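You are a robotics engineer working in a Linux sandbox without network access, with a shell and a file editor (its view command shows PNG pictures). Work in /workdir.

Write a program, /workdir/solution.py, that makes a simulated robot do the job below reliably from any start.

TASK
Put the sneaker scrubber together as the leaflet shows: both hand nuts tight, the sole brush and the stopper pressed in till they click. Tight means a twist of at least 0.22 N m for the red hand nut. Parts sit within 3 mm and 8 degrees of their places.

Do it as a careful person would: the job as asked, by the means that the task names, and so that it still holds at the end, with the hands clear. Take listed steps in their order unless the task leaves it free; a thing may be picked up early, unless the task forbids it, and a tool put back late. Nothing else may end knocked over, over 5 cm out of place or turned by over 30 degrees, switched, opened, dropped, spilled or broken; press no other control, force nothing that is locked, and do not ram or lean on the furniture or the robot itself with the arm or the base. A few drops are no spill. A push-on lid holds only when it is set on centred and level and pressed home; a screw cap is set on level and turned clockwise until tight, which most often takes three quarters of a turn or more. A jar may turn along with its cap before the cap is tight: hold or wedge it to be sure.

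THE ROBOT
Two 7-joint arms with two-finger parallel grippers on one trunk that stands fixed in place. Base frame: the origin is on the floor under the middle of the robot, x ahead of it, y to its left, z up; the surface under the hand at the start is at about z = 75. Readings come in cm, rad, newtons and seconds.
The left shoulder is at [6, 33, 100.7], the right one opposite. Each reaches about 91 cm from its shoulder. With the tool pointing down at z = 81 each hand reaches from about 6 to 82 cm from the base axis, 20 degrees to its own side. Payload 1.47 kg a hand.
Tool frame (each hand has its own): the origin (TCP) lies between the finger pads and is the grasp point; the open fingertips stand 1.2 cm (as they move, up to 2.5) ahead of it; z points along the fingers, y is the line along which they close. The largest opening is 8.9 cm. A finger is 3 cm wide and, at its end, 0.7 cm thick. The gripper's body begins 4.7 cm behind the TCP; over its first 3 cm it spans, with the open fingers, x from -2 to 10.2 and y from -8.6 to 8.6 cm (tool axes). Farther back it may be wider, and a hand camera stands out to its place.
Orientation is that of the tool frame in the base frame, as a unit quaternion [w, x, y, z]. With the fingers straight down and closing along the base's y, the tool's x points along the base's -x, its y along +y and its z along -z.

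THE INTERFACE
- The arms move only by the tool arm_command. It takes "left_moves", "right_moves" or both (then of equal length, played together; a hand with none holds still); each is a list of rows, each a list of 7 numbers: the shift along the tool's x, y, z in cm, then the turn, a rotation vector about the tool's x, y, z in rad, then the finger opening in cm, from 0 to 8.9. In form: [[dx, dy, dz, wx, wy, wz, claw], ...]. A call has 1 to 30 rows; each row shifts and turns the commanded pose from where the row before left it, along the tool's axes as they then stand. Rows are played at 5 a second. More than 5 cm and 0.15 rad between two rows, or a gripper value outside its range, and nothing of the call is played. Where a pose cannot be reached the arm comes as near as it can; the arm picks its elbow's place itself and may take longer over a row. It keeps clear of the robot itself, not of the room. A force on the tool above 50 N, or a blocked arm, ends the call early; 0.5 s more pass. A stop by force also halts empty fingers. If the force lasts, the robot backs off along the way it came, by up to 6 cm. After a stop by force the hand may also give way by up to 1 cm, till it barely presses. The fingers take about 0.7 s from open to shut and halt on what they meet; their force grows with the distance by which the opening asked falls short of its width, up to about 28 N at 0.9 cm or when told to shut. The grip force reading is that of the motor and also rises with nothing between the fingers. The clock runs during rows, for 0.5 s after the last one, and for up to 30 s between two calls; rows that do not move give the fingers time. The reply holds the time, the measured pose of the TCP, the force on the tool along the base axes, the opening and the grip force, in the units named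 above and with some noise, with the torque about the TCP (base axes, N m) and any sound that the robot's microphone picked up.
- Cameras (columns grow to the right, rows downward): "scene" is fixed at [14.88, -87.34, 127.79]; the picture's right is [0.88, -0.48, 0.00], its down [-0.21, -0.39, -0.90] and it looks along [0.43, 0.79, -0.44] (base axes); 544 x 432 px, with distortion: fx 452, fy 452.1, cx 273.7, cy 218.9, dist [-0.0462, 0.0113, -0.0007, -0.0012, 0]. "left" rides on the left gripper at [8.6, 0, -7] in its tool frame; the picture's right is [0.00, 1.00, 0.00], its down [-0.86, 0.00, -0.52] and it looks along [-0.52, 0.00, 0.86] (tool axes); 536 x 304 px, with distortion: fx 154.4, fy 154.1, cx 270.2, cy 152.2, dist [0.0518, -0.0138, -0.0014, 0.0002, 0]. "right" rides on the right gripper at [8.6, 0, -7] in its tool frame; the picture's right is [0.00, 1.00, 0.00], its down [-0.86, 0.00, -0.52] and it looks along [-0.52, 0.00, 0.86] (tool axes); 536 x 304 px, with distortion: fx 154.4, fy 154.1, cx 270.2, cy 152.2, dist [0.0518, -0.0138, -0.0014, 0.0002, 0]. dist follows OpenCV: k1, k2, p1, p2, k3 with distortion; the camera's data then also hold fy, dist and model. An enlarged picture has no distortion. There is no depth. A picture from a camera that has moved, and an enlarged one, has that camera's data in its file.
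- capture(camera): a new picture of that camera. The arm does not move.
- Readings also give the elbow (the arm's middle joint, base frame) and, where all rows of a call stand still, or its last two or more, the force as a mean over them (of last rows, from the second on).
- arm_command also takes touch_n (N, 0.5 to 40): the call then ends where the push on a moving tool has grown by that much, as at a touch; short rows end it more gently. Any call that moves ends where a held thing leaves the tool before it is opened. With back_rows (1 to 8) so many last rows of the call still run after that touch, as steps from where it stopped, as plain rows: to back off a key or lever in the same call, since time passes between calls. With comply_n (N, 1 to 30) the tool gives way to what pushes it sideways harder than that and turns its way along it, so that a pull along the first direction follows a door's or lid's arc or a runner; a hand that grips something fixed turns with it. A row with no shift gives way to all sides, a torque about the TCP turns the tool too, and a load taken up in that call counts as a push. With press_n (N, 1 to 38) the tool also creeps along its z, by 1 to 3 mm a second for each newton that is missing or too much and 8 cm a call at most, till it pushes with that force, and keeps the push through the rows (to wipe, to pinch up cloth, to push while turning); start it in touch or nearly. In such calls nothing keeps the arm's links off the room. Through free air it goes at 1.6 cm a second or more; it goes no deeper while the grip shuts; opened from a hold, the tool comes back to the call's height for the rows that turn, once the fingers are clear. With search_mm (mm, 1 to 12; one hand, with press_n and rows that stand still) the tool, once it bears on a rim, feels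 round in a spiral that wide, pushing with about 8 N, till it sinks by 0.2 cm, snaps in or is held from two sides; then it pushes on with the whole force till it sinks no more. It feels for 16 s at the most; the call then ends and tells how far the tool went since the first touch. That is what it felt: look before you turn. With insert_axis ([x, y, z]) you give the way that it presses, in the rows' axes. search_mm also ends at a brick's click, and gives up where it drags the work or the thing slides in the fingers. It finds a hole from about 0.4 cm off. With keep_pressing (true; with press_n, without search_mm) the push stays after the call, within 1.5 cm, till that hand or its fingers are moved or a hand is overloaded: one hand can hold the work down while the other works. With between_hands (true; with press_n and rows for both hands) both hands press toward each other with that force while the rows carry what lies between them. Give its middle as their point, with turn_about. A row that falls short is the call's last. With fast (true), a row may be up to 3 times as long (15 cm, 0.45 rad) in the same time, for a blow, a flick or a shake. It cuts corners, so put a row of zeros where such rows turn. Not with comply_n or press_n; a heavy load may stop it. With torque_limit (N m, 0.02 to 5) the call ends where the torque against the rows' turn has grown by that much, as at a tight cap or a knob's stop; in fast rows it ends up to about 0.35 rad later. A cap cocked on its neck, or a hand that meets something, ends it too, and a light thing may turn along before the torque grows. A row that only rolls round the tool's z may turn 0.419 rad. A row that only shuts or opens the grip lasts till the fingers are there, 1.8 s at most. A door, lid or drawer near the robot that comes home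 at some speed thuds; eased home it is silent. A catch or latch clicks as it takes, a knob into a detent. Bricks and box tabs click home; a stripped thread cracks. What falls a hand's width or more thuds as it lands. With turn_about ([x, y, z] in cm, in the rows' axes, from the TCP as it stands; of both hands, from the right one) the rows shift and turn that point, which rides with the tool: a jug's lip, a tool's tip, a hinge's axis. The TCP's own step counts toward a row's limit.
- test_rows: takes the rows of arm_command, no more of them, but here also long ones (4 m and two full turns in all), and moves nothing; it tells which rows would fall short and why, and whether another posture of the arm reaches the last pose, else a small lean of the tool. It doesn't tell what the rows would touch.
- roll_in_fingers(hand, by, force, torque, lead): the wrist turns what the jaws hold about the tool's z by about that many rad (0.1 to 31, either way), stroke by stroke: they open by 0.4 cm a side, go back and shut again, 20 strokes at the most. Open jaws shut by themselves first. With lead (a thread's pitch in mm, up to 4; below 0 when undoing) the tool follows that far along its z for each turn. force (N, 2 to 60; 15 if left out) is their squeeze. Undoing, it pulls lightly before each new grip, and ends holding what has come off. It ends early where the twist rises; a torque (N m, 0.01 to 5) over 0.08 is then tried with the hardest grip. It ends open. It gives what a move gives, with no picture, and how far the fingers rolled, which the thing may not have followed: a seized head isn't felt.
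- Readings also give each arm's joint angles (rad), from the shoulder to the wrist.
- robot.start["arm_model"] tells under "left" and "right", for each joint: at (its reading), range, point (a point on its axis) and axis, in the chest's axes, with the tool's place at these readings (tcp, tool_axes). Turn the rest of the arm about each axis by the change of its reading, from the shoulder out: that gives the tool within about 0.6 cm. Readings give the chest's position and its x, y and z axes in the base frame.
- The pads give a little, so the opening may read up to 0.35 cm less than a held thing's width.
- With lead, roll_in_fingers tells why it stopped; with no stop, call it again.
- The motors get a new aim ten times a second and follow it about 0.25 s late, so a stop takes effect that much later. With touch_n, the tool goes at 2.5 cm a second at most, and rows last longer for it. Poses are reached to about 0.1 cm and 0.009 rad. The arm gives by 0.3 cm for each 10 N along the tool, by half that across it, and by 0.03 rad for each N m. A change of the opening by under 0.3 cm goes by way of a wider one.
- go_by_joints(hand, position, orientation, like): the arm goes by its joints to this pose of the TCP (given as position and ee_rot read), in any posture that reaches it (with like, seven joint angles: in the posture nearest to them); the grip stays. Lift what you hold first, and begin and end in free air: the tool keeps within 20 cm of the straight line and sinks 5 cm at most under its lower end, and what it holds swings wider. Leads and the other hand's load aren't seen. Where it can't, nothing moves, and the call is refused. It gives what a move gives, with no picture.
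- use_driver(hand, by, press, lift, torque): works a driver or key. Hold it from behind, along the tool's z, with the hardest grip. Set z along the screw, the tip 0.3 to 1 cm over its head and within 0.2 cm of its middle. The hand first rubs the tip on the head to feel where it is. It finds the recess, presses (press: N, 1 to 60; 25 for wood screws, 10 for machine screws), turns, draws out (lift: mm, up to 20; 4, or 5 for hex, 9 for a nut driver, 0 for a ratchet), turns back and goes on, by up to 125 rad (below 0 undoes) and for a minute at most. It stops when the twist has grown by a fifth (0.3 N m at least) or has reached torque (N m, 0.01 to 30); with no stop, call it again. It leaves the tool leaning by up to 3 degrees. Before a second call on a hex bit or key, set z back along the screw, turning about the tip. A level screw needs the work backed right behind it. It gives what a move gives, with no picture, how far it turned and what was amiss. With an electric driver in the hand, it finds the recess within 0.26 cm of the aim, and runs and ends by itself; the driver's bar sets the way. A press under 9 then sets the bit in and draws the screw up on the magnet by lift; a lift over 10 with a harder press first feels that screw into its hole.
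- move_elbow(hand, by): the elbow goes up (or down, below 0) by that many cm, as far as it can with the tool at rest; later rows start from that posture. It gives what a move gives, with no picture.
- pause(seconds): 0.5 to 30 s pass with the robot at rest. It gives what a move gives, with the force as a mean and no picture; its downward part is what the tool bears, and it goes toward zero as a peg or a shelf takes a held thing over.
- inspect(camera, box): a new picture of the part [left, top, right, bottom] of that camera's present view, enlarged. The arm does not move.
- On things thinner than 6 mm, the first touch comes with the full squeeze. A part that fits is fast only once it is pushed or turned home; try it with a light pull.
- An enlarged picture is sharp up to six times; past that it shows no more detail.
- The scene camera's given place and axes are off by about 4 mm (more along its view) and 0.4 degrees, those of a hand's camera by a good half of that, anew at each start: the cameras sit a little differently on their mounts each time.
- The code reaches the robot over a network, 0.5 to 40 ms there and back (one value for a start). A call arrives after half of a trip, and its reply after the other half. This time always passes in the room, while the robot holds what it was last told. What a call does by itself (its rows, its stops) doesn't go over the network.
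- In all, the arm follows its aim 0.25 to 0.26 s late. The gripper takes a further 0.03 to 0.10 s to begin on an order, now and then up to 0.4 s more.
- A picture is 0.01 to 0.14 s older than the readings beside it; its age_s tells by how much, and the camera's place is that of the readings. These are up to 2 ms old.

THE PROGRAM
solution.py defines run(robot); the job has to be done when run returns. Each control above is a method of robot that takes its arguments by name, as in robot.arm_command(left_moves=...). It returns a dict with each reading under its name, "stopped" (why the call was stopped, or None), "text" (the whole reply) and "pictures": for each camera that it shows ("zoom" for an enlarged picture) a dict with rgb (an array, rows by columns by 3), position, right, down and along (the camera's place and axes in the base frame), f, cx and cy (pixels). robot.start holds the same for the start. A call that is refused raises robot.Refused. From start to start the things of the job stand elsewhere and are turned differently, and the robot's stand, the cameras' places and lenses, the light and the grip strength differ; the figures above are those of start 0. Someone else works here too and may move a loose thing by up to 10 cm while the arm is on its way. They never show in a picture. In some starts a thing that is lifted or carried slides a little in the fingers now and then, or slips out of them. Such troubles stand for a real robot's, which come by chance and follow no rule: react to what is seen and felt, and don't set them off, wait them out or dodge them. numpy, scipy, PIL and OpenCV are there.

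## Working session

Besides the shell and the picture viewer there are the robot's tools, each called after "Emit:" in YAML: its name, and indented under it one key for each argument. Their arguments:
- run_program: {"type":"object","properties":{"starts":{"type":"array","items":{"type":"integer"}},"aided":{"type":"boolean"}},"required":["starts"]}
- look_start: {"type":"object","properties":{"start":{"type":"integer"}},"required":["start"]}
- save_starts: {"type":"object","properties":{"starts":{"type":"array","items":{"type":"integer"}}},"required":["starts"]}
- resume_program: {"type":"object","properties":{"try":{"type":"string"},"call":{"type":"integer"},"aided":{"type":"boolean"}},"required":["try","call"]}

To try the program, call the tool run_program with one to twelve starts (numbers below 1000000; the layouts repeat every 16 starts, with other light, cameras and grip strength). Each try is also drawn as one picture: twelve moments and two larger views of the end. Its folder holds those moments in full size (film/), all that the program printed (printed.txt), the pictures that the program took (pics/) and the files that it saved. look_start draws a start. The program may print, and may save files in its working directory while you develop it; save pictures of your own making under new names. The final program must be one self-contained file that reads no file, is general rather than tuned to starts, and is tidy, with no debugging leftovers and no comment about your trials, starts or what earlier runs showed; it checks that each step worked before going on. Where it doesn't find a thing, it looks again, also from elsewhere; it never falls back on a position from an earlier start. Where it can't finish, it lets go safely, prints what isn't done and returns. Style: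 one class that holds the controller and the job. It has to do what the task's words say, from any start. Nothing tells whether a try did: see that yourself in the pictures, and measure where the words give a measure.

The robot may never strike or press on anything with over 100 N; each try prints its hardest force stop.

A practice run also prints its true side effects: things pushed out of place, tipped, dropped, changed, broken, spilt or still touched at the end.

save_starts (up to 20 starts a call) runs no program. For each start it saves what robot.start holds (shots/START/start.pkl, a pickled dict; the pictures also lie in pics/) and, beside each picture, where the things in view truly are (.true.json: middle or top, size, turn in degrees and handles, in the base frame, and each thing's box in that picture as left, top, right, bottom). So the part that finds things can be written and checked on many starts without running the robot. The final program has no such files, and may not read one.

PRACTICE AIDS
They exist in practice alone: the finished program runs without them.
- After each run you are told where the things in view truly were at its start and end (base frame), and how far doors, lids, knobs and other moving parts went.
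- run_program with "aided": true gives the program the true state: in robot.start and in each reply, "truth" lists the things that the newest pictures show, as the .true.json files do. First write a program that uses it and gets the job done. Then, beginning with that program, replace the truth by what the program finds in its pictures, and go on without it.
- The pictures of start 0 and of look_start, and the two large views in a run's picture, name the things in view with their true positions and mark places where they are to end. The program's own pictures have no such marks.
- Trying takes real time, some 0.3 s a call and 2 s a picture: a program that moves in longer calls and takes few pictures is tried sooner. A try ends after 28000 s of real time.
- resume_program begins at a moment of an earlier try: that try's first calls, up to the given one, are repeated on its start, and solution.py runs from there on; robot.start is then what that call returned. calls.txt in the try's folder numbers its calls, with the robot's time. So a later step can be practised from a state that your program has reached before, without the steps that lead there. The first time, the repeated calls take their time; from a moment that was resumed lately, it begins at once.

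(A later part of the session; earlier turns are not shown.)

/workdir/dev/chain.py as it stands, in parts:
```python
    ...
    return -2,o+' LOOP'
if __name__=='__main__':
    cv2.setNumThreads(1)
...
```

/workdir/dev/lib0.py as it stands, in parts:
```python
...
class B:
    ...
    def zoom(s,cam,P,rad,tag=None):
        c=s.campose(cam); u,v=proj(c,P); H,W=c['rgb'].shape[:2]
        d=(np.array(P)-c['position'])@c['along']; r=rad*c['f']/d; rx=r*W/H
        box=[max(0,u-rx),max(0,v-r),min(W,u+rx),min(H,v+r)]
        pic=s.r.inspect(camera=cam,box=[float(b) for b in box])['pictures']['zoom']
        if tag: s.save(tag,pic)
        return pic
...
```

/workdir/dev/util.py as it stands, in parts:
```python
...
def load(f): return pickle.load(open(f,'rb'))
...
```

Emit:
run_program:
  starts: [48,49,50,51,52,53,54,55,56,57,60,61]

```text
start 48: the program ran to its end; ended at 1103 s after 648 calls; force stops 0; side effects: none; picture: runs/030_start48/film.png
truly, at the start (base frame, cm): scrubber base middle [69.9, -5.7, 85.0], turned -95.0 degrees; orange splash ring middle [42.6, -16.0, 75.5], turned 163.0 degrees; orange splash ring middle [76.4, 18.5, 75.5], turned -110.0 degrees; black brush middle [63.4, 21.0, 76.6], turned -91.0 degrees; black brush middle [70.4, -45.1, 76.6], turned -89.0 degrees; yellow brush middle [46.5, -41.5, 76.6], turned 170.0 degrees; yellow brush middle [47.7, 35.5, 76.6], turned -61.0 degrees; blue spacer middle [44.9, -5.6, 75.9], turned -98.0 degrees; blue spacer middle [74.8, -25.4, 75.9], turned -158.0 degrees; white brush middle [47.4, 21.6, 76.6], turned -160.0 degrees; white brush middle [64.6, -32.5, 76.6], turned -94.0 degrees; steel clamp ring middle [47.4, -25.0, 75.4], turned -125.0 degrees; steel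 clamp ring middle [72.3, 28.8, 75.4], turned -160.0 degrees; red hand nut middle [46.7, 7.2, 76.2], turned 43.0 degrees; red hand nut middle [81.6, -22.0, 76.2], turned 17.0 degrees; green sole brush middle [51.6, -13.7, 76.5], turned -21.0 degrees
truly, at the end (base frame, cm): scrubber base middle [69.9, -5.7, 85.0], turned -95.0 degrees; orange splash ring middle [69.1, -14.9, 80.9], turned 143.0 degrees; orange splash ring middle [70.8, 3.4, 80.9], turned -95.0 degrees; black brush middle [70.8, 3.4, 83.0], turned -98.0 degrees; black brush middle [69.1, -14.9, 83.0], turned -37.0 degrees; yellow brush middle [69.1, -14.9, 86.2], turned -155.0 degrees; yellow brush middle [70.8, 3.4, 86.2], turned -96.0 degrees; blue spacer middle [70.8, 3.4, 88.6], turned -96.0 degrees; blue spacer middle [69.1, -14.9, 88.6], turned -157.0 degrees; white brush middle [70.8, 3.4, 91.1], turned 143.0 degrees; white brush middle [69.1, -14.9, 91.1], turned -99.0 degrees; steel clamp ring middle [69.2, -14.9, 93.1], turned -97.0 degrees; steel clamp ring middle [70.9, 3.4, 93.1], turned 143.0 degrees; red hand nut middle [70.8, 3.4, 94.7], turned -55.0 degrees; red hand nut middle [69.1, -14.9, 94.7], turned -90.0 degrees; green sole brush middle [71.3, -5.9, 81.5], turned -95.0 degrees
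The scrubber is assembled.

start 49: the program ran to its end; ended at 1101 s after 617 calls; force stops 0; side effects: none; picture: runs/030_start49/film.png
truly, at the start (base frame, cm): scrubber base middle [67.6, -1.1, 85.0], turned -84.0 degrees; orange splash ring middle [54.5, -16.4, 75.5], turned 44.0 degrees; orange splash ring middle [84.0, 19.9, 75.5], turned 64.0 degrees; black brush middle [59.4, 23.1, 76.6], turned -54.0 degrees; black brush middle [51.6, -38.7, 76.6], turned -149.0 degrees; yellow brush middle [48.5, -26.3, 76.6], turned -88.0 degrees; yellow brush middle [58.9, 40.6, 76.6], turned 34.0 degrees; blue spacer middle [55.3, 8.4, 75.9], turned -16.0 degrees; blue spacer middle [78.8, -39.7, 75.9], turned -115.0 degrees; white brush middle [44.6, 21.5, 76.6], turned -150.0 degrees; white brush middle [68.0, -24.8, 76.6], turned -94.0 degrees; steel clamp ring middle [55.1, -5.9, 75.4], turned 44.0 degrees; steel clamp ring middle [85.0, 33.7, 75.4], turned 53.0 degrees; red hand nut middle [49.3, 11.8, 76.2], turned 39.0 degrees; red hand nut middle [72.7, -33.7, 76.2], turned -67.0 degrees; green sole brush middle [45.9, 1.2, 76.5], turned -68.0 degrees
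truly, at the end (base frame, cm): scrubber base middle [67.6, -1.1, 85.0], turned -84.0 degrees; orange splash ring middle [68.5, -10.2, 80.9], turned 35.0 degrees; orange splash ring middle [66.7, 8.1, 80.9], turned 34.0 degrees; black brush middle [66.7, 8.1, 83.0], turned -84.0 degrees; black brush middle [68.5, -10.2, 83.0], turned -86.0 degrees; yellow brush middle [68.5, -10.2, 86.2], turned -85.0 degrees; yellow brush middle [66.7, 8.1, 86.2], turned -26.0 degrees; blue spacer middle [66.7, 8.1, 88.6], turned -26.0 degrees; blue spacer middle [68.5, -10.2, 88.6], turned -86.0 degrees; white brush middle [66.7, 8.1, 91.1], turned -145.0 degrees; white brush middle [68.5, -10.2, 91.1], turned -84.0 degrees; steel clamp ring middle [68.5, -10.1, 93.1], turned 33.0 degrees; steel clamp ring middle [66.7, 8.0, 93.1], turned 33.0 degrees; red hand nut middle [66.7, 8.1, 94.7], turned -60.0 degrees; red hand nut middle [68.5, -10.2, 94.7], turned -146.0 degrees; green sole brush middle [69.0, -0.9, 81.5], turned -84.0 degrees
The scrubber is assembled.

start 50: the program ran to its end; ended at 1047 s after 592 calls; force stops 0; side effects: none; picture: runs/030_start50/film.png
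truly, at the start (base frame, cm): scrubber base middle [66.3, -7.2, 85.0], turned -93.0 degrees; orange splash ring middle [54.7, 7.6, 75.5], turned -103.0 degrees; orange splash ring middle [59.3, 38.8, 75.5], turned -178.0 degrees; black brush middle [59.4, 22.5, 76.6], turned -111.0 degrees; black brush middle [55.0, -29.3, 76.6], turned 11.0 degrees; yellow brush middle [39.0, -16.1, 76.6], turned 95.0 degrees; yellow brush middle [45.7, 41.1, 76.6], turned 79.0 degrees; blue spacer middle [37.2, 19.6, 75.9], turned -134.0 degrees; blue spacer middle [73.1, -29.1, 75.9], turned -45.0 degrees; white brush middle [45.9, 22.3, 76.6], turned -80.0 degrees; white brush middle [42.5, -38.0, 76.6], turned -11.0 degrees; steel clamp ring middle [50.1, -5.9, 75.4], turned -24.0 degrees; steel clamp ring middle [72.0, 32.5, 75.4], turned 120.0 degrees; red hand nut middle [41.5, 30.7, 76.2], turned -6.0 degrees; red hand nut middle [55.0, -19.3, 76.2], turned -105.0 degrees; green sole brush middle [42.4, 5.8, 76.5], turned 68.0 degrees
truly, at the end (base frame, cm): scrubber base middle [66.3, -7.2, 85.0], turned -93.0 degrees; orange splash ring middle [65.8, -16.4, 80.9], turned -156.0 degrees; orange splash ring middle [66.8, 1.9, 80.9], turned 146.0 degrees; black brush middle [66.8, 1.9, 83.0], turned -154.0 degrees; black brush middle [65.9, -16.4, 83.0], turned 26.0 degrees; yellow brush middle [65.9, -16.4, 86.2], turned 86.0 degrees; yellow brush middle [66.8, 2.0, 86.2], turned 25.0 degrees; blue spacer middle [66.8, 2.0, 88.6], turned -155.0 degrees; blue spacer middle [65.9, -16.4, 88.6], turned -35.0 degrees; white brush middle [66.8, 2.0, 91.1], turned -95.0 degrees; white brush middle [65.9, -16.4, 91.1], turned 25.0 degrees; steel clamp ring middle [65.9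, -16.4, 93.1], turned -35.0 degrees; steel clamp ring middle [66.8, 1.9, 93.1], turned 85.0 degrees; red hand nut middle [66.8, 2.0, 94.7], turned -147.0 degrees; red hand nut middle [65.8, -16.4, 94.7], turned 155.0 degrees; green sole brush middle [67.7, -7.3, 81.5], turned 87.0 degrees
The scrubber is assembled.

start 51: the program ran to its end; ended at 1146 s after 650 calls; force stops 0; side effects: none; picture: runs/030_start51/film.png
truly, at the start (base frame, cm): scrubber base middle [64.4, -3.0, 85.0], turned -94.0 degrees; orange splash ring middle [49.6, 7.5, 75.5], turned -84.0 degrees; orange splash ring middle [76.2, 17.4, 75.5], turned 132.0 degrees; black brush middle [62.6, 20.9, 76.6], turned 6.0 degrees; black brush middle [56.2, -45.0, 76.6], turned 90.0 degrees; yellow brush middle [46.8, -30.7, 76.6], turned -66.0 degrees; yellow brush middle [53.0, 33.4, 76.6], turned -130.0 degrees; blue spacer middle [64.6, 32.0, 75.9], turned -173.0 degrees; blue spacer middle [65.5, -42.7, 75.9], turned 36.0 degrees; white brush middle [49.7, 16.3, 76.6], turned -84.0 degrees; white brush middle [66.5, -27.0, 76.6], turned -123.0 degrees; steel clamp ring middle [52.8, -1.1, 75.4], turned 159.0 degrees; steel clamp ring middle [84.2, 24.8, 75.4], turned 149.0 degrees; red hand nut middle [42.0, 17.7, 76.2], turned -169.0 degrees; red hand nut middle [79.6, -44.8, 76.2], turned -31.0 degrees; green sole brush middle [49.1, -15.9, 76.5], turned -17.0 degrees
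truly, at the end (base frame, cm): scrubber base middle [64.4, -3.0, 85.0], turned -94.0 degrees; orange splash ring middle [63.7, -12.2, 80.9], turned -95.0 degrees; orange splash ring middle [65.0, 6.2, 80.9], turned 85.0 degrees; black brush middle [65.0, 6.2, 83.0], turned -35.0 degrees; black brush middle [63.7, -12.2, 83.0], turned 145.0 degrees; yellow brush middle [63.7, -12.2, 86.2], turned -35.0 degrees; yellow brush middle [65.0, 6.1, 86.1], turned -156.0 degrees; blue spacer middle [65.0, 6.2, 88.6], turned 143.0 degrees; blue spacer middle [63.7, -12.2, 88.6], turned 84.0 degrees; white brush middle [65.0, 6.2, 91.1], turned -96.0 degrees; white brush middle [63.7, -12.2, 91.1], turned -96.0 degrees; steel clamp ring middle [63.8, -12.1, 93.1], turned 143.0 degrees; steel clamp ring middle [65.1, 6.2, 93.1], turned -157.0 degrees; red hand nut middle [65.0, 6.2, 94.7], turned 74.0 degrees; red hand nut middle [63.7, -12.2, 94.7], turned -110.0 degrees; green sole brush middle [65.8, -3.1, 81.5], turned -94.0 degrees
steel ring: stopped in row 8 (left hand): the held thing left the tool; the commanded pose is now the measured one
The scrubber is assembled.

start 52: the program ran to its end; ended at 1238 s after 687 calls; force stops 0; side effects: none; picture: runs/030_start52/film.png
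truly, at the start (base frame, cm): scrubber base middle [55.0, 1.1, 85.0], turned -98.0 degrees; orange splash ring middle [31.8, -13.3, 75.5], turned 0.0 degrees; orange splash ring middle [60.3, 22.4, 75.5], turned -173.0 degrees; black brush middle [52.7, 33.7, 76.6], turned -28.0 degrees; black brush middle [46.0, -34.5, 76.6], turned -113.0 degrees; yellow brush middle [62.5, -23.6, 76.6], turned 96.0 degrees; yellow brush middle [79.3, 25.8, 76.6], turned -76.0 degrees; blue spacer middle [67.9, -0.4, 75.9], turned 148.0 degrees; blue spacer middle [60.4, -44.1, 75.9], turned 25.0 degrees; white brush middle [32.8, 27.9, 76.6], turned 16.0 degrees; white brush middle [50.1, -23.3, 76.6], turned -107.0 degrees; steel clamp ring middle [39.6, -20.6, 75.4], turned -2.0 degrees; steel clamp ring middle [36.2, 16.9, 75.4], turned 97.0 degrees; red hand nut middle [42.7, 12.0, 76.2], turned -157.0 degrees; red hand nut middle [70.3, -34.5, 76.2], turned 62.0 degrees; green sole brush middle [38.8, 3.4, 76.5], turned -41.0 degrees
truly, at the end (base frame, cm): scrubber base middle [55.0, 1.1, 85.0], turned -98.0 degrees; orange splash ring middle [53.6, -8.0, 80.9], turned 21.0 degrees; orange splash ring middle [56.3, 10.2, 80.9], turned 140.0 degrees; black brush middle [56.3, 10.3, 83.0], turned 20.0 degrees; black brush middle [53.7, -8.0, 83.0], turned -101.0 degrees; yellow brush middle [53.6, -8.0, 86.1], turned 139.0 degrees; yellow brush middle [56.3, 10.2, 86.2], turned -99.0 degrees; blue spacer middle [56.3, 10.3, 88.7], turned -160.0 degrees; blue spacer middle [53.6, -7.9, 88.6], turned 80.0 degrees; white brush middle [56.3, 10.3, 91.1], turned -40.0 degrees; white brush middle [53.6, -7.9, 91.1], turned -100.0 degrees; steel clamp ring middle [53.6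, -7.9, 93.1], turned 19.0 degrees; steel clamp ring middle [56.3, 10.2, 93.1], turned 79.0 degrees; red hand nut middle [56.3, 10.2, 94.7], turned 112.0 degrees; red hand nut middle [53.6, -8.0, 94.7], turned -25.0 degrees; green sole brush middle [56.3, 0.9, 81.5], turned -99.0 degrees
black brush: stopped in row 8 (left hand): the held thing left the tool; the commanded pose is now the measured one
black brush: stopped in row 7 (left hand): the held thing left the tool; the commanded pose is now the measured one
black brush: the hand met something
black brush: the grip missed
yellow brush: it is not where it was
yellow brush: stopped in row 15 (left hand): the held thing left the tool; the commanded pose is now the measured one
The scrubber is assembled.

start 53: the program ran to its end; ended at 1164 s after 646 calls; force stops 0; side effects: none; picture: runs/030_start53/film.png
truly, at the start (base frame, cm): scrubber base middle [59.8, -6.3, 85.0], turned -90.0 degrees; orange splash ring middle [37.8, -13.3, 75.5], turned -159.0 degrees; orange splash ring middle [71.5, 21.7, 75.5], turned -158.0 degrees; black brush middle [60.9, 21.5, 76.6], turned -80.0 degrees; black brush middle [44.6, -44.1, 76.6], turned -5.0 degrees; yellow brush middle [43.5, -23.2, 76.6], turned -76.0 degrees; yellow brush middle [44.7, 34.3, 76.6], turned 173.0 degrees; blue spacer middle [48.5, 14.1, 75.9], turned 56.0 degrees; blue spacer middle [62.7, -45.3, 75.9], turned -90.0 degrees; white brush middle [39.3, 13.6, 76.6], turned -25.0 degrees; white brush middle [55.4, -31.4, 76.6], turned -114.0 degrees; steel clamp ring middle [64.1, -39.0, 75.4], turned -4.0 degrees; steel clamp ring middle [69.6, 11.9, 75.4], turned 86.0 degrees; red hand nut middle [42.0,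 -6.7, 76.2], turned -5.0 degrees; red hand nut middle [65.9, -29.5, 76.2], turned 72.0 degrees; green sole brush middle [41.3, 0.3, 76.5], turned -71.0 degrees
truly, at the end (base frame, cm): scrubber base middle [59.8, -6.3, 85.0], turned -90.0 degrees; orange splash ring middle [59.7, -15.4, 80.9], turned -153.0 degrees; orange splash ring middle [59.7, 2.9, 80.9], turned 147.0 degrees; black brush middle [59.8, 2.9, 83.0], turned -92.0 degrees; black brush middle [59.8, -15.5, 83.0], turned 29.0 degrees; yellow brush middle [59.7, -15.5, 86.1], turned -91.0 degrees; yellow brush middle [59.8, 3.0, 86.2], turned 148.0 degrees; blue spacer middle [59.8, 3.0, 88.6], turned 88.0 degrees; blue spacer middle [59.7, -15.5, 88.6], turned -92.0 degrees; white brush middle [59.8, 3.0, 91.1], turned -35.0 degrees; white brush middle [59.7, -15.5, 91.1], turned -91.0 degrees; steel clamp ring middle [59.8, -15.4, 93.1], turned 28.0 degrees; steel clamp ring middle [59.7, 2.9, 93.1], turned 87.0 degrees; red hand nut middle [59.8, 2.9, 94.7], turned -107.0 degrees; red hand nut middle [59.7, -15.5, 94.7], turned -19.0 degrees; green sole brush middle [61.2, -6.3, 81.5], turned -90.0 degrees
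white brush: stopped in row 7 (left hand): the held thing left the tool; the commanded pose is now the measured one
white brush: stopped in row 7 (left hand): the held thing left the tool; the commanded pose is now the measured one
The scrubber is assembled.

start 54: the program ran to its end; ended at 1040 s after 574 calls; force stops 0; side effects: none; picture: runs/030_start54/film.png
truly, at the start (base frame, cm): scrubber base middle [51.1, -5.8, 85.0], turned -89.0 degrees; orange splash ring middle [27.3, -19.3, 75.5], turned 168.0 degrees; orange splash ring middle [57.8, 32.1, 75.5], turned 110.0 degrees; black brush middle [48.6, 16.8, 76.6], turned -65.0 degrees; black brush middle [56.9, -43.3, 76.6], turned -46.0 degrees; yellow brush middle [33.8, -30.4, 76.6], turned -97.0 degrees; yellow brush middle [36.2, 29.4, 76.6], turned -152.0 degrees; blue spacer middle [37.1, -18.5, 75.9], turned -96.0 degrees; blue spacer middle [56.2, -25.5, 75.9], turned 42.0 degrees; white brush middle [37.1, 17.8, 76.6], turned -82.0 degrees; white brush middle [45.2, -30.4, 76.6], turned -99.0 degrees; steel clamp ring middle [33.9, 6.1, 75.4], turned -161.0 degrees; steel clamp ring middle [58.5, 15.8, 75.4], turned -116.0 degrees; red hand nut middle [64.8, 23.5, 76.2], turned -146.0 degrees; red hand nut middle [41.3, -43.4, 76.2], turned 75.0 degrees; green sole brush middle [35.8, -11.0, 76.5], turned 102.0 degrees
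truly, at the end (base frame, cm): scrubber base middle [51.1, -5.8, 85.0], turned -89.0 degrees; orange splash ring middle [51.2, -15.0, 80.9], turned -152.0 degrees; orange splash ring middle [50.9, 3.4, 80.9], turned 90.0 degrees; black brush middle [50.9, 3.4, 83.0], turned -91.0 degrees; black brush middle [51.2, -15.0, 83.0], turned -30.0 degrees; yellow brush middle [51.2, -15.1, 86.1], turned -91.0 degrees; yellow brush middle [51.0, 3.4, 86.2], turned 148.0 degrees; blue spacer middle [51.0, 3.4, 88.6], turned -32.0 degrees; blue spacer middle [51.2, -15.0, 88.6], turned 89.0 degrees; white brush middle [51.0, 3.4, 91.1], turned -91.0 degrees; white brush middle [51.2, -15.0, 91.1], turned -91.0 degrees; steel clamp ring middle [51.3, -15.1, 93.1], turned 149.0 degrees; steel clamp ring middle [51.0, 3.3, 93.1], turned -151.0 degrees; red hand nut middle [50.9, 3.4, 94.7], turned 73.0 degrees; red hand nut middle [51.2, -15.0, 94.7], turned -9.0 degrees; green sole brush middle [52.5, -5.8, 81.5], turned -89.0 degrees
The scrubber is assembled.

start 55: the program ran to its end; ended at 1115 s after 608 calls; force stops 0; side effects: none; picture: runs/030_start55/film.png
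truly, at the start (base frame, cm): scrubber base middle [48.5, -9.2, 85.0], turned -89.0 degrees; orange splash ring middle [31.5, -13.0, 75.5], turned 36.0 degrees; orange splash ring middle [72.6, 21.2, 75.5], turned 116.0 degrees; black brush middle [48.1, 15.7, 76.6], turned -92.0 degrees; black brush middle [33.2, -43.7, 76.6], turned 132.0 degrees; yellow brush middle [34.3, -25.0, 76.6], turned -57.0 degrees; yellow brush middle [40.0, 27.4, 76.6], turned -96.0 degrees; blue spacer middle [61.6, -7.3, 75.9], turned -19.0 degrees; blue spacer middle [61.9, -41.8, 75.9], turned 21.0 degrees; white brush middle [34.4, 9.7, 76.6], turned -83.0 degrees; white brush middle [50.9, -35.1, 76.6], turned 163.0 degrees; steel clamp ring middle [50.4, -47.1, 75.4], turned -94.0 degrees; steel clamp ring middle [53.0, 25.0, 75.4], turned -112.0 degrees; red hand nut middle [56.7, 13.0, 76.2], turned -45.0 degrees; red hand nut middle [62.4, -25.6, 76.2], turned -77.0 degrees; green sole brush middle [30.7, -3.1, 76.5], turned 54.0 degrees
truly, at the end (base frame, cm): scrubber base middle [48.5, -9.2, 85.0], turned -88.0 degrees; orange splash ring middle [48.7, -18.4, 80.9], turned 29.0 degrees; orange splash ring middle [48.3, 0.0, 80.9], turned 89.0 degrees; black brush middle [48.3, 0.0, 83.0], turned -31.0 degrees; black brush middle [48.8, -18.4, 83.0], turned 148.0 degrees; yellow brush middle [48.8, -18.4, 86.2], turned -29.0 degrees; yellow brush middle [48.3, 0.0, 86.2], turned -150.0 degrees; blue spacer middle [48.2, 0.0, 88.6], turned 30.0 degrees; blue spacer middle [48.7, -18.4, 88.6], turned 90.0 degrees; white brush middle [48.3, 0.0, 91.1], turned -90.0 degrees; white brush middle [48.8, -18.4, 91.1], turned 150.0 degrees; steel clamp ring middle [48.8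, -18.4, 93.1], turned -90.0 degrees; steel clamp ring middle [48.3, 0.0, 93.1], turned -151.0 degrees; red hand nut middle [48.3, 0.0, 94.7], turned -174.0 degrees; red hand nut middle [48.8, -18.4, 94.7], turned -158.0 degrees; green sole brush middle [49.9, -9.2, 81.5], turned -88.0 degrees
black brush: stopped in row 8 (left hand): the held thing left the tool; the commanded pose is now the measured one
The scrubber is assembled.

start 56: the program ran to its end; ended at 1103 s after 618 calls; force stops 0; side effects: none; picture: runs/030_start56/film.png
truly, at the start (base frame, cm): scrubber base middle [54.1, -3.8, 85.0], turned -88.0 degrees; orange splash ring middle [31.8, -15.3, 75.5], turned 128.0 degrees; orange splash ring middle [49.2, 31.6, 75.5], turned 93.0 degrees; black brush middle [47.9, 18.7, 76.6], turned 55.0 degrees; black brush middle [40.3, -40.8, 76.6], turned -113.0 degrees; yellow brush middle [35.4, -24.9, 76.6], turned -99.0 degrees; yellow brush middle [31.9, 31.1, 76.6], turned -67.0 degrees; blue spacer middle [37.3, -0.2, 75.9], turned 103.0 degrees; blue spacer middle [30.2, -39.9, 75.9], turned -106.0 degrees; white brush middle [34.4, 12.5, 76.6], turned 90.0 degrees; white brush middle [54.0, -36.0, 76.6], turned 109.0 degrees; steel clamp ring middle [47.8, -23.4, 75.4], turned 105.0 degrees; steel clamp ring middle [41.6, 34.9, 75.4], turned 92.0 degrees; red hand nut middle [58.9, 15.4, 76.2], turned 121.0 degrees; red hand nut middle [68.2, -33.9, 76.2], turned -23.0 degrees; green sole brush middle [32.5, -7.6, 76.5], turned 91.0 degrees
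truly, at the end (base frame, cm): scrubber base middle [54.1, -3.8, 85.0], turned -88.0 degrees; orange splash ring middle [54.4, -12.9, 80.9], turned 150.0 degrees; orange splash ring middle [53.7, 5.4, 80.9], turned 31.0 degrees; black brush middle [53.7, 5.4, 83.0], turned 31.0 degrees; black brush middle [54.4, -13.0, 83.0], turned -89.0 degrees; yellow brush middle [54.4, -12.9, 86.2], turned -91.0 degrees; yellow brush middle [53.7, 5.4, 86.2], turned -149.0 degrees; blue spacer middle [53.7, 5.4, 88.7], turned 90.0 degrees; blue spacer middle [54.4, -13.0, 88.6], turned -30.0 degrees; white brush middle [53.7, 5.4, 91.1], turned 91.0 degrees; white brush middle [54.4, -12.9, 91.1], turned 152.0 degrees; steel clamp ring middle [54.5, -12.9, 93.1], turned 89.0 degrees; steel clamp ring middle [53.7, 5.5, 93.1], turned 26.0 degrees; red hand nut middle [53.7, 5.4, 94.7], turned 34.0 degrees; red hand nut middle [54.4, -13.0, 94.7], turned -93.0 degrees; green sole brush middle [55.5, -3.7, 81.5], turned -88.0 degrees
sole brush: stopped in row 13 (right hand): the held thing left the tool; the commanded pose is now the measured one
sole brush: it is not where it was
The scrubber is assembled.

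start 57: the program ran to its end; ended at 1106 s after 615 calls; force stops 0; side effects: none; picture: runs/030_start57/film.png
truly, at the start (base frame, cm): scrubber base middle [61.0, -6.0, 85.0], turned -90.0 degrees; orange splash ring middle [39.7, -18.2, 75.5], turned -19.0 degrees; orange splash ring middle [68.8, 15.0, 75.5], turned -137.0 degrees; black brush middle [56.0, 17.2, 76.6], turned -68.0 degrees; black brush middle [53.0, -41.6, 76.6], turned -100.0 degrees; yellow brush middle [42.2, -27.6, 76.6], turned -79.0 degrees; yellow brush middle [49.1, 29.3, 76.6], turned 10.0 degrees; blue spacer middle [75.4, -9.6, 75.9], turned 114.0 degrees; blue spacer middle [64.2, -43.5, 75.9], turned 130.0 degrees; white brush middle [43.1, 14.8, 76.6], turned -161.0 degrees; white brush middle [53.6, -30.1, 76.6], turned 161.0 degrees; steel clamp ring middle [41.4, -44.8, 75.4], turned -161.0 degrees; steel clamp ring middle [71.4, 27.5, 75.4], turned -95.0 degrees; red hand nut middle [47.2, -9.9, 76.2], turned 173.0 degrees; red hand nut middle [46.6, -17.1, 76.2], turned -129.0 degrees; green sole brush middle [48.4, -2.1, 76.5], turned 1.0 degrees
truly, at the end (base frame, cm): scrubber base middle [61.0, -6.0, 85.0], turned -90.0 degrees; orange splash ring middle [61.0, -15.2, 80.9], turned -32.0 degrees; orange splash ring middle [61.0, 3.2, 80.9], turned -152.0 degrees; black brush middle [61.0, 3.2, 83.0], turned -92.0 degrees; black brush middle [61.0, -15.2, 83.0], turned -93.0 degrees; yellow brush middle [61.0, -15.2, 86.1], turned -31.0 degrees; yellow brush middle [61.0, 3.2, 86.1], turned -32.0 degrees; blue spacer middle [61.0, 3.2, 88.6], turned 147.0 degrees; blue spacer middle [61.0, -15.2, 88.6], turned 147.0 degrees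; white brush middle [61.0, 3.2, 91.1], turned -153.0 degrees; white brush middle [61.0, -15.2, 91.1], turned 147.0 degrees; steel clamp ring middle [61.0, -15.1, 93.1], turned -92.0 degrees; steel clamp ring middle [61.0, 3.3, 93.1], turned -93.0 degrees; red hand nut middle [61.0, 3.2, 94.7], turned 55.0 degrees; red hand nut middle [61.0, -15.2, 94.7], turned 111.0 degrees; green sole brush middle [62.4, -6.0, 81.5], turned 90.0 degrees
sole brush: stopped in row 9 (right hand): the held thing left the tool; the commanded pose is now the measured one
The scrubber is assembled.

start 60: the program ran to its end; ended at 1151 s after 650 calls; force stops 0; side effects: none; picture: runs/030_start60/film.png
truly, at the start (base frame, cm): scrubber base middle [49.6, -6.6, 85.0], turned 96.0 degrees; orange splash ring middle [36.5, -4.3, 75.5], turned -180.0 degrees; orange splash ring middle [55.6, 16.6, 75.5], turned -108.0 degrees; black brush middle [65.1, 32.3, 76.6], turned 44.0 degrees; black brush middle [38.3, -41.4, 76.6], turned 105.0 degrees; yellow brush middle [51.9, -41.8, 76.6], turned 142.0 degrees; yellow brush middle [49.7, 35.4, 76.6], turned -49.0 degrees; blue spacer middle [38.0, 10.6, 75.9], turned 8.0 degrees; blue spacer middle [62.2, -13.4, 75.9], turned 95.0 degrees; white brush middle [28.6, 22.5, 76.6], turned -91.0 degrees; white brush middle [49.4, -30.8, 76.6], turned -89.0 degrees; steel clamp ring middle [63.7, -36.9, 75.4], turned 73.0 degrees; steel clamp ring middle [40.4, 20.7, 75.4], turned -93.0 degrees; red hand nut middle [36.2, -11.5, 76.2], turned 94.0 degrees; red hand nut middle [61.5, 3.0, 76.2], turned -42.0 degrees; green sole brush middle [32.6, 3.2, 76.5], turned -71.0 degrees
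truly, at the end (base frame, cm): scrubber base middle [49.5, -6.7, 85.0], turned 96.0 degrees; orange splash ring middle [50.5, -15.8, 80.9], turned 154.0 degrees; orange splash ring middle [48.6, 2.5, 80.9], turned -145.0 degrees; black brush middle [48.6, 2.5, 83.0], turned -25.0 degrees; black brush middle [50.5, -15.8, 83.0], turned 154.0 degrees; yellow brush middle [50.5, -15.8, 86.2], turned 154.0 degrees; yellow brush middle [48.6, 2.5, 86.1], turned -85.0 degrees; blue spacer middle [48.6, 2.5, 88.6], turned -26.0 degrees; blue spacer middle [50.5, -15.8, 88.6], turned 94.0 degrees; white brush middle [48.6, 2.5, 91.1], turned -144.0 degrees; white brush middle [50.5, -15.8, 91.1], turned -87.0 degrees; steel clamp ring middle [50.5, -15.8, 93.1], turned 93.0 degrees; steel clamp ring middle [48.6, 2.5, 93.1], turned -147.0 degrees; red hand nut middle [50.5, -15.8, 94.7], turned -10.0 degrees; red hand nut middle [48.6, 2.5, 94.7], turned 111.0 degrees; green sole brush middle [48.1, -6.8, 81.5], turned -84.0 degrees
hand nut: it does not go down the spindle
The scrubber is assembled.

start 61: the program ran to its end; ended at 1050 s after 594 calls; force stops 0; side effects: none; picture: runs/030_start61/film.png
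truly, at the start (base frame, cm): scrubber base middle [64.5, -5.7, 85.0], turned -94.0 degrees; orange splash ring middle [67.6, -36.9, 75.5], turned 179.0 degrees; orange splash ring middle [77.7, 16.2, 75.5], turned 111.0 degrees; black brush middle [63.6, 21.6, 76.6], turned -45.0 degrees; black brush middle [49.6, -44.4, 76.6], turned 10.0 degrees; yellow brush middle [48.5, -29.9, 76.6], turned -129.0 degrees; yellow brush middle [74.6, 36.1, 76.6], turned 163.0 degrees; blue spacer middle [51.8, -20.4, 75.9], turned -165.0 degrees; blue spacer middle [75.5, -27.3, 75.9], turned -14.0 degrees; white brush middle [48.6, 13.5, 76.6], turned -17.0 degrees; white brush middle [62.9, -28.3, 76.6], turned -109.0 degrees; steel clamp ring middle [70.2, -48.2, 75.4], turned -131.0 degrees; steel clamp ring middle [46.0, 27.4, 75.4], turned 7.0 degrees; red hand nut middle [45.4, 5.3, 76.2], turned 8.0 degrees; red hand nut middle [75.3, -34.7, 76.2], turned 29.0 degrees; green sole brush middle [49.5, -13.7, 76.5], turned -84.0 degrees
truly, at the end (base frame, cm): scrubber base middle [64.5, -5.7, 85.0], turned -94.0 degrees; orange splash ring middle [63.9, -14.9, 80.9], turned -156.0 degrees; orange splash ring middle [65.1, 3.5, 80.9], turned 85.0 degrees; black brush middle [65.2, 3.4, 83.0], turned -96.0 degrees; black brush middle [64.0, -14.9, 83.0], turned 24.0 degrees; yellow brush middle [64.0, -14.9, 86.2], turned -94.0 degrees; yellow brush middle [65.2, 3.5, 86.1], turned 144.0 degrees; blue spacer middle [65.2, 3.5, 88.6], turned -156.0 degrees; blue spacer middle [63.9, -14.9, 88.6], turned 24.0 degrees; white brush middle [65.2, 3.5, 91.1], turned -34.0 degrees; white brush middle [63.9, -14.9, 91.1], turned -95.0 degrees; steel clamp ring middle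 [64.0, -14.9, 93.1], turned -96.0 degrees; steel clamp ring middle [65.2, 3.5, 93.1], turned -39.0 degrees; red hand nut middle [65.1, 3.5, 94.7], turned -104.0 degrees; red hand nut middle [63.9, -14.9, 94.7], turned -50.0 degrees; green sole brush middle [65.9, -5.8, 81.5], turned -93.0 degrees
The scrubber is assembled.
```

```bash
cd /workdir; ls runs/030_start52 runs/030_start52/film; ls runs/030_start52/pics | wc -l; ls runs/030_start52/pics | tail -5; tail -n 20 runs/030_start*/printed.txt | cut -c1-120 | grep -v "^$" | head -60
```

```text
runs/030_start52:
calls.txt
film
film.png
pics
printed.txt
solution.py

runs/030_start52/film:
00_0s.png
01_39s.png
02_82s.png
03_148s.png
04_211s.png
05_295s.png
06_415s.png
07_571s.png
08_741s.png
09_916s.png
10_1075s.png
11_1238s.png
246
650_zoom.png
657_zoom.json
657_zoom.png
664_zoom.json
664_zoom.png
==> runs/030_start48/printed.txt <==
The scrubber is assembled.
==> runs/030_start49/printed.txt <==
The scrubber is assembled.
==> runs/030_start50/printed.txt <==
The scrubber is assembled.
==> runs/030_start51/printed.txt <==
steel ring: stopped in row 8 (left hand): the held thing left the tool; the commanded pose is now the measured one
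The scrubber is assembled.
==> runs/030_start52/printed.txt <==
black brush: stopped in row 8 (left hand): the held thing left the tool; the commanded pose is now the measured one
black brush: stopped in row 7 (left hand): the held thing left the tool; the commanded pose is now the measured one
black brush: the hand met something
black brush: the grip missed
yellow brush: it is not where it was
yellow brush: stopped in row 15 (left hand): the held thing left the tool; the commanded pose is now the measured one
The scrubber is assembled.
==> runs/030_start53/printed.txt <==
white brush: stopped in row 7 (left hand): the held thing left the tool; the commanded pose is now the measured one
white brush: stopped in row 7 (left hand): the held thing left the tool; the commanded pose is now the measured one
The scrubber is assembled.
==> runs/030_start54/printed.txt <==
The scrubber is assembled.
==> runs/030_start55/printed.txt <==
black brush: stopped in row 8 (left hand): the held thing left the tool; the commanded pose is now the measured one
The scrubber is assembled.
==> runs/030_start56/printed.txt <==
sole brush: stopped in row 13 (right hand): the held thing left the tool; the commanded pose is now the measured one
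sole brush: it is not where it was
The scrubber is assembled.
==> runs/030_start57/printed.txt <==
sole brush: stopped in row 9 (right hand): the held thing left the tool; the commanded pose is now the measured one
The scrubber is assembled.
==> runs/030_start60/printed.txt <==
hand nut: it does not go down the spindle
The scrubber is assembled.
==> runs/030_start61/printed.txt <==
The scrubber is assembled.
```

View /workdir/runs/030_start52/film.png

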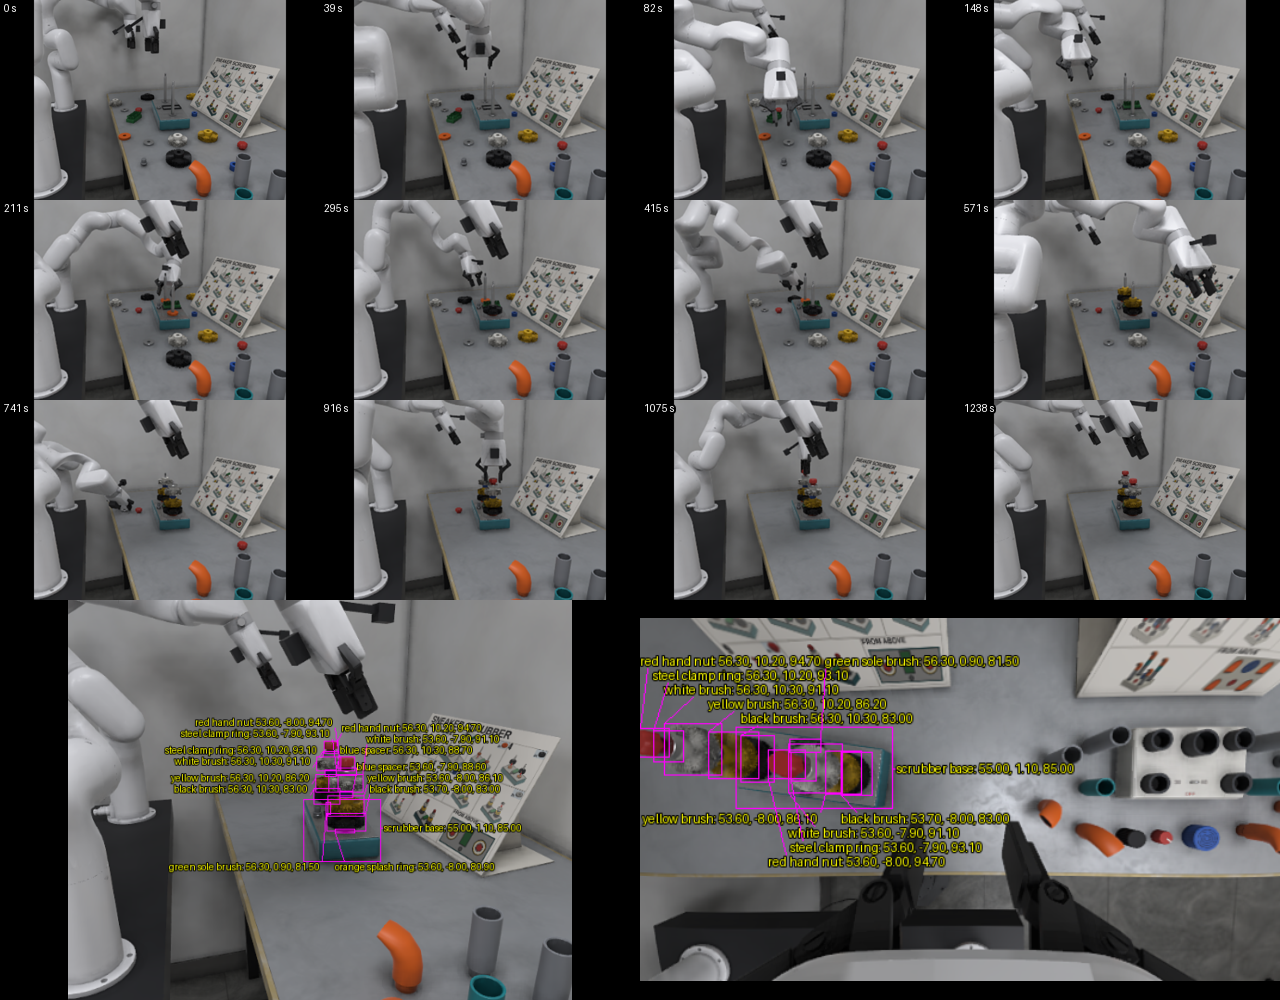

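```bash
cd /workdir; cat runs/030_start52/pics/664_zoom.json | head -c 700; echo; cat > dev/z12.py <<'EOF'
import json,glob,sys,numpy as np,cv2
B={48:(69.9,-5.7,-95),49:(67.6,-1.1,-84),50:(66.3,-7.2,-93),51:(64.4,-3,-94),52:(55,1.1,-98),53:(59.8,-6.3,-90),54:(51.1,-5.8,-89),55:(48.5,-9.2,-88),56:(54.1,-3.8,-88),57:(61,-6,-90),60:(49.5,-6.7,96),61:(64.5,-5.7,-94)}
def crop(f,P,r):
    c=json.load(open(f)); A=np.array([c['right'],c['down'],c['along']]); d=A@(P-np.array(c['position']))
    im=cv2.imread(f[:-4]+'png'); F=c.get('f') or c['fx']; u,v=F*d[:2]/d[2]+[c['cx'],c['cy']]; h=F*r/d[2]
    if d[2]<0 or not(h*.4<u<im.shape[1]-h*.4 and h*.4<v<im.shape[0]-h*.4): return None
    return cv2.resize(cv2.getRectSubPix(im,(int(2*h),int(2*h)),(float(u),float(v))),(300,300),interpolation=cv2.INTER_CUBIC)
def main(run,B):
  ims=[]
  for s,(x,y,a) in B.items():
    a=np.radians(a);P=np.array([x+4.7*np.sin(a),y-4.7*np.cos(a),81.5])
    for f in sorted(glob.glob(f'runs/{run}_start{s}/pics/*zoom.json'))[::-1]:
        im=crop(f,P,4.5)
        if im is not None and int(f.split('/')[-1][:3])<150: cv2.putText(im,f'{s} '+f.split('/')[-1][:3],(4,16),0,.55,(0,255,255),2);ims.append(im);break
  while len(ims)%4: ims.append(ims[0]*0)
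  cv2.imwrite('m1.png',np.vstack([np.hstack(ims[i:i+4]) for i in range(0,len(ims),4)]))
if __name__=='__main__': main('030',B)
EOF
python3 -m dev.z12; python3 - <<'EOF'
import cv2,numpy as np
ims=[cv2.resize(cv2.imread(f'/workdir/runs/030_start52/film/{n}.png')[110:280,200:400],None,fx=3,fy=3,interpolation=cv2.INTER_CUBIC) for n in ('05_295s','06_415s','07_571s','11_1238s')]
cv2.imwrite('/workdir/m2.png',np.vstack([np.hstack(ims[:2]),np.hstack(ims[2:])]))
EOF
awk '$2>300 && $2<450' runs/030_start52/calls.txt | tr '\n' ';' | cut -c1-2500
```

```text
{"position": [56.39, 10.23, 112.51], "right": [0.5719, -0.8203, 0.0022], "down": [-0.796, -0.5556, -0.2405], "along": [0.1985, 0.1357, -0.9707], "f": 931.5, "cx": 261.8, "cy": -72.2, "age_s": 0.03}
187 301.5 s arm_command;188 301.6 s inspect;189 303.3 s go_by_joints;190 303.6 s test_rows;191 306.2 s arm_command;192 306.2 s inspect;193 306.3 s test_rows;194 307.1 s arm_command;195 315.6 s arm_command;196 315.6 s inspect;197 318.3 s arm_command;198 319.5 s arm_command;199 321.9 s arm_command;200 322.6 s arm_command;201 324.6 s go_by_joints;202 324.6 s inspect;203 326.2 s arm_command;204 326.2 s inspect;205 328.0 s go_by_joints;206 330.5 s test_rows;207 333.4 s arm_command;208 333.4 s inspect;209 334.5 s test_rows;210 335.2 s arm_command;211 343.7 s arm_command;212 343.7 s inspect;213 346.5 s arm_command;214 347.2 s arm_command;215 348.7 s arm_command;216 349.9 s arm_command;217 352.2 s arm_command;218 352.9 s arm_command;219 355.0 s go_by_joints;220 355.0 s inspect;221 360.6 s go_by_joints;222 360.6 s test_rows;223 363.3 s arm_command;224 363.3 s inspect;225 364.9 s test_rows;226 365.7 s arm_command;227 374.2 s arm_command;228 377.5 s arm_command;229 379.4 s arm_command;230 385.7 s arm_command;231 387.8 s arm_command;232 390.7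 s arm_command;233 391.6 s arm_command;234 394.1 s arm_command;235 394.8 s arm_command;236 397.3 s go_by_joints;237 397.3 s inspect;238 399.0 s arm_command;239 399.0 s inspect;240 401.9 s go_by_joints;241 402.2 s test_rows;242 405.5 s arm_command;243 405.5 s inspect;244 405.6 s test_rows;245 406.4 s arm_command;246 414.9 s arm_command;247 414.9 s inspect;248 418.3 s arm_command;249 419.6 s arm_command;250 422.9 s arm_command;251 423.7 s arm_command;252 425.8 s arm_command;253 425.8 s inspect;254 427.1 s arm_command;255 431.3 s arm_command;256 436.6 s arm_command;257 437.9 s arm_command;258 439.9 s arm_command;259 441.0 s arm_command;260 441.0 s inspect;261 441.8 s arm_command;262 443.8 s go_by_joints;263 443.8 s inspect;264 444.0 s test_rows;265 446.5 s arm_command;266 446.5 s inspect;267 446.7 s test_rows;268 447.4 s arm_command;
```

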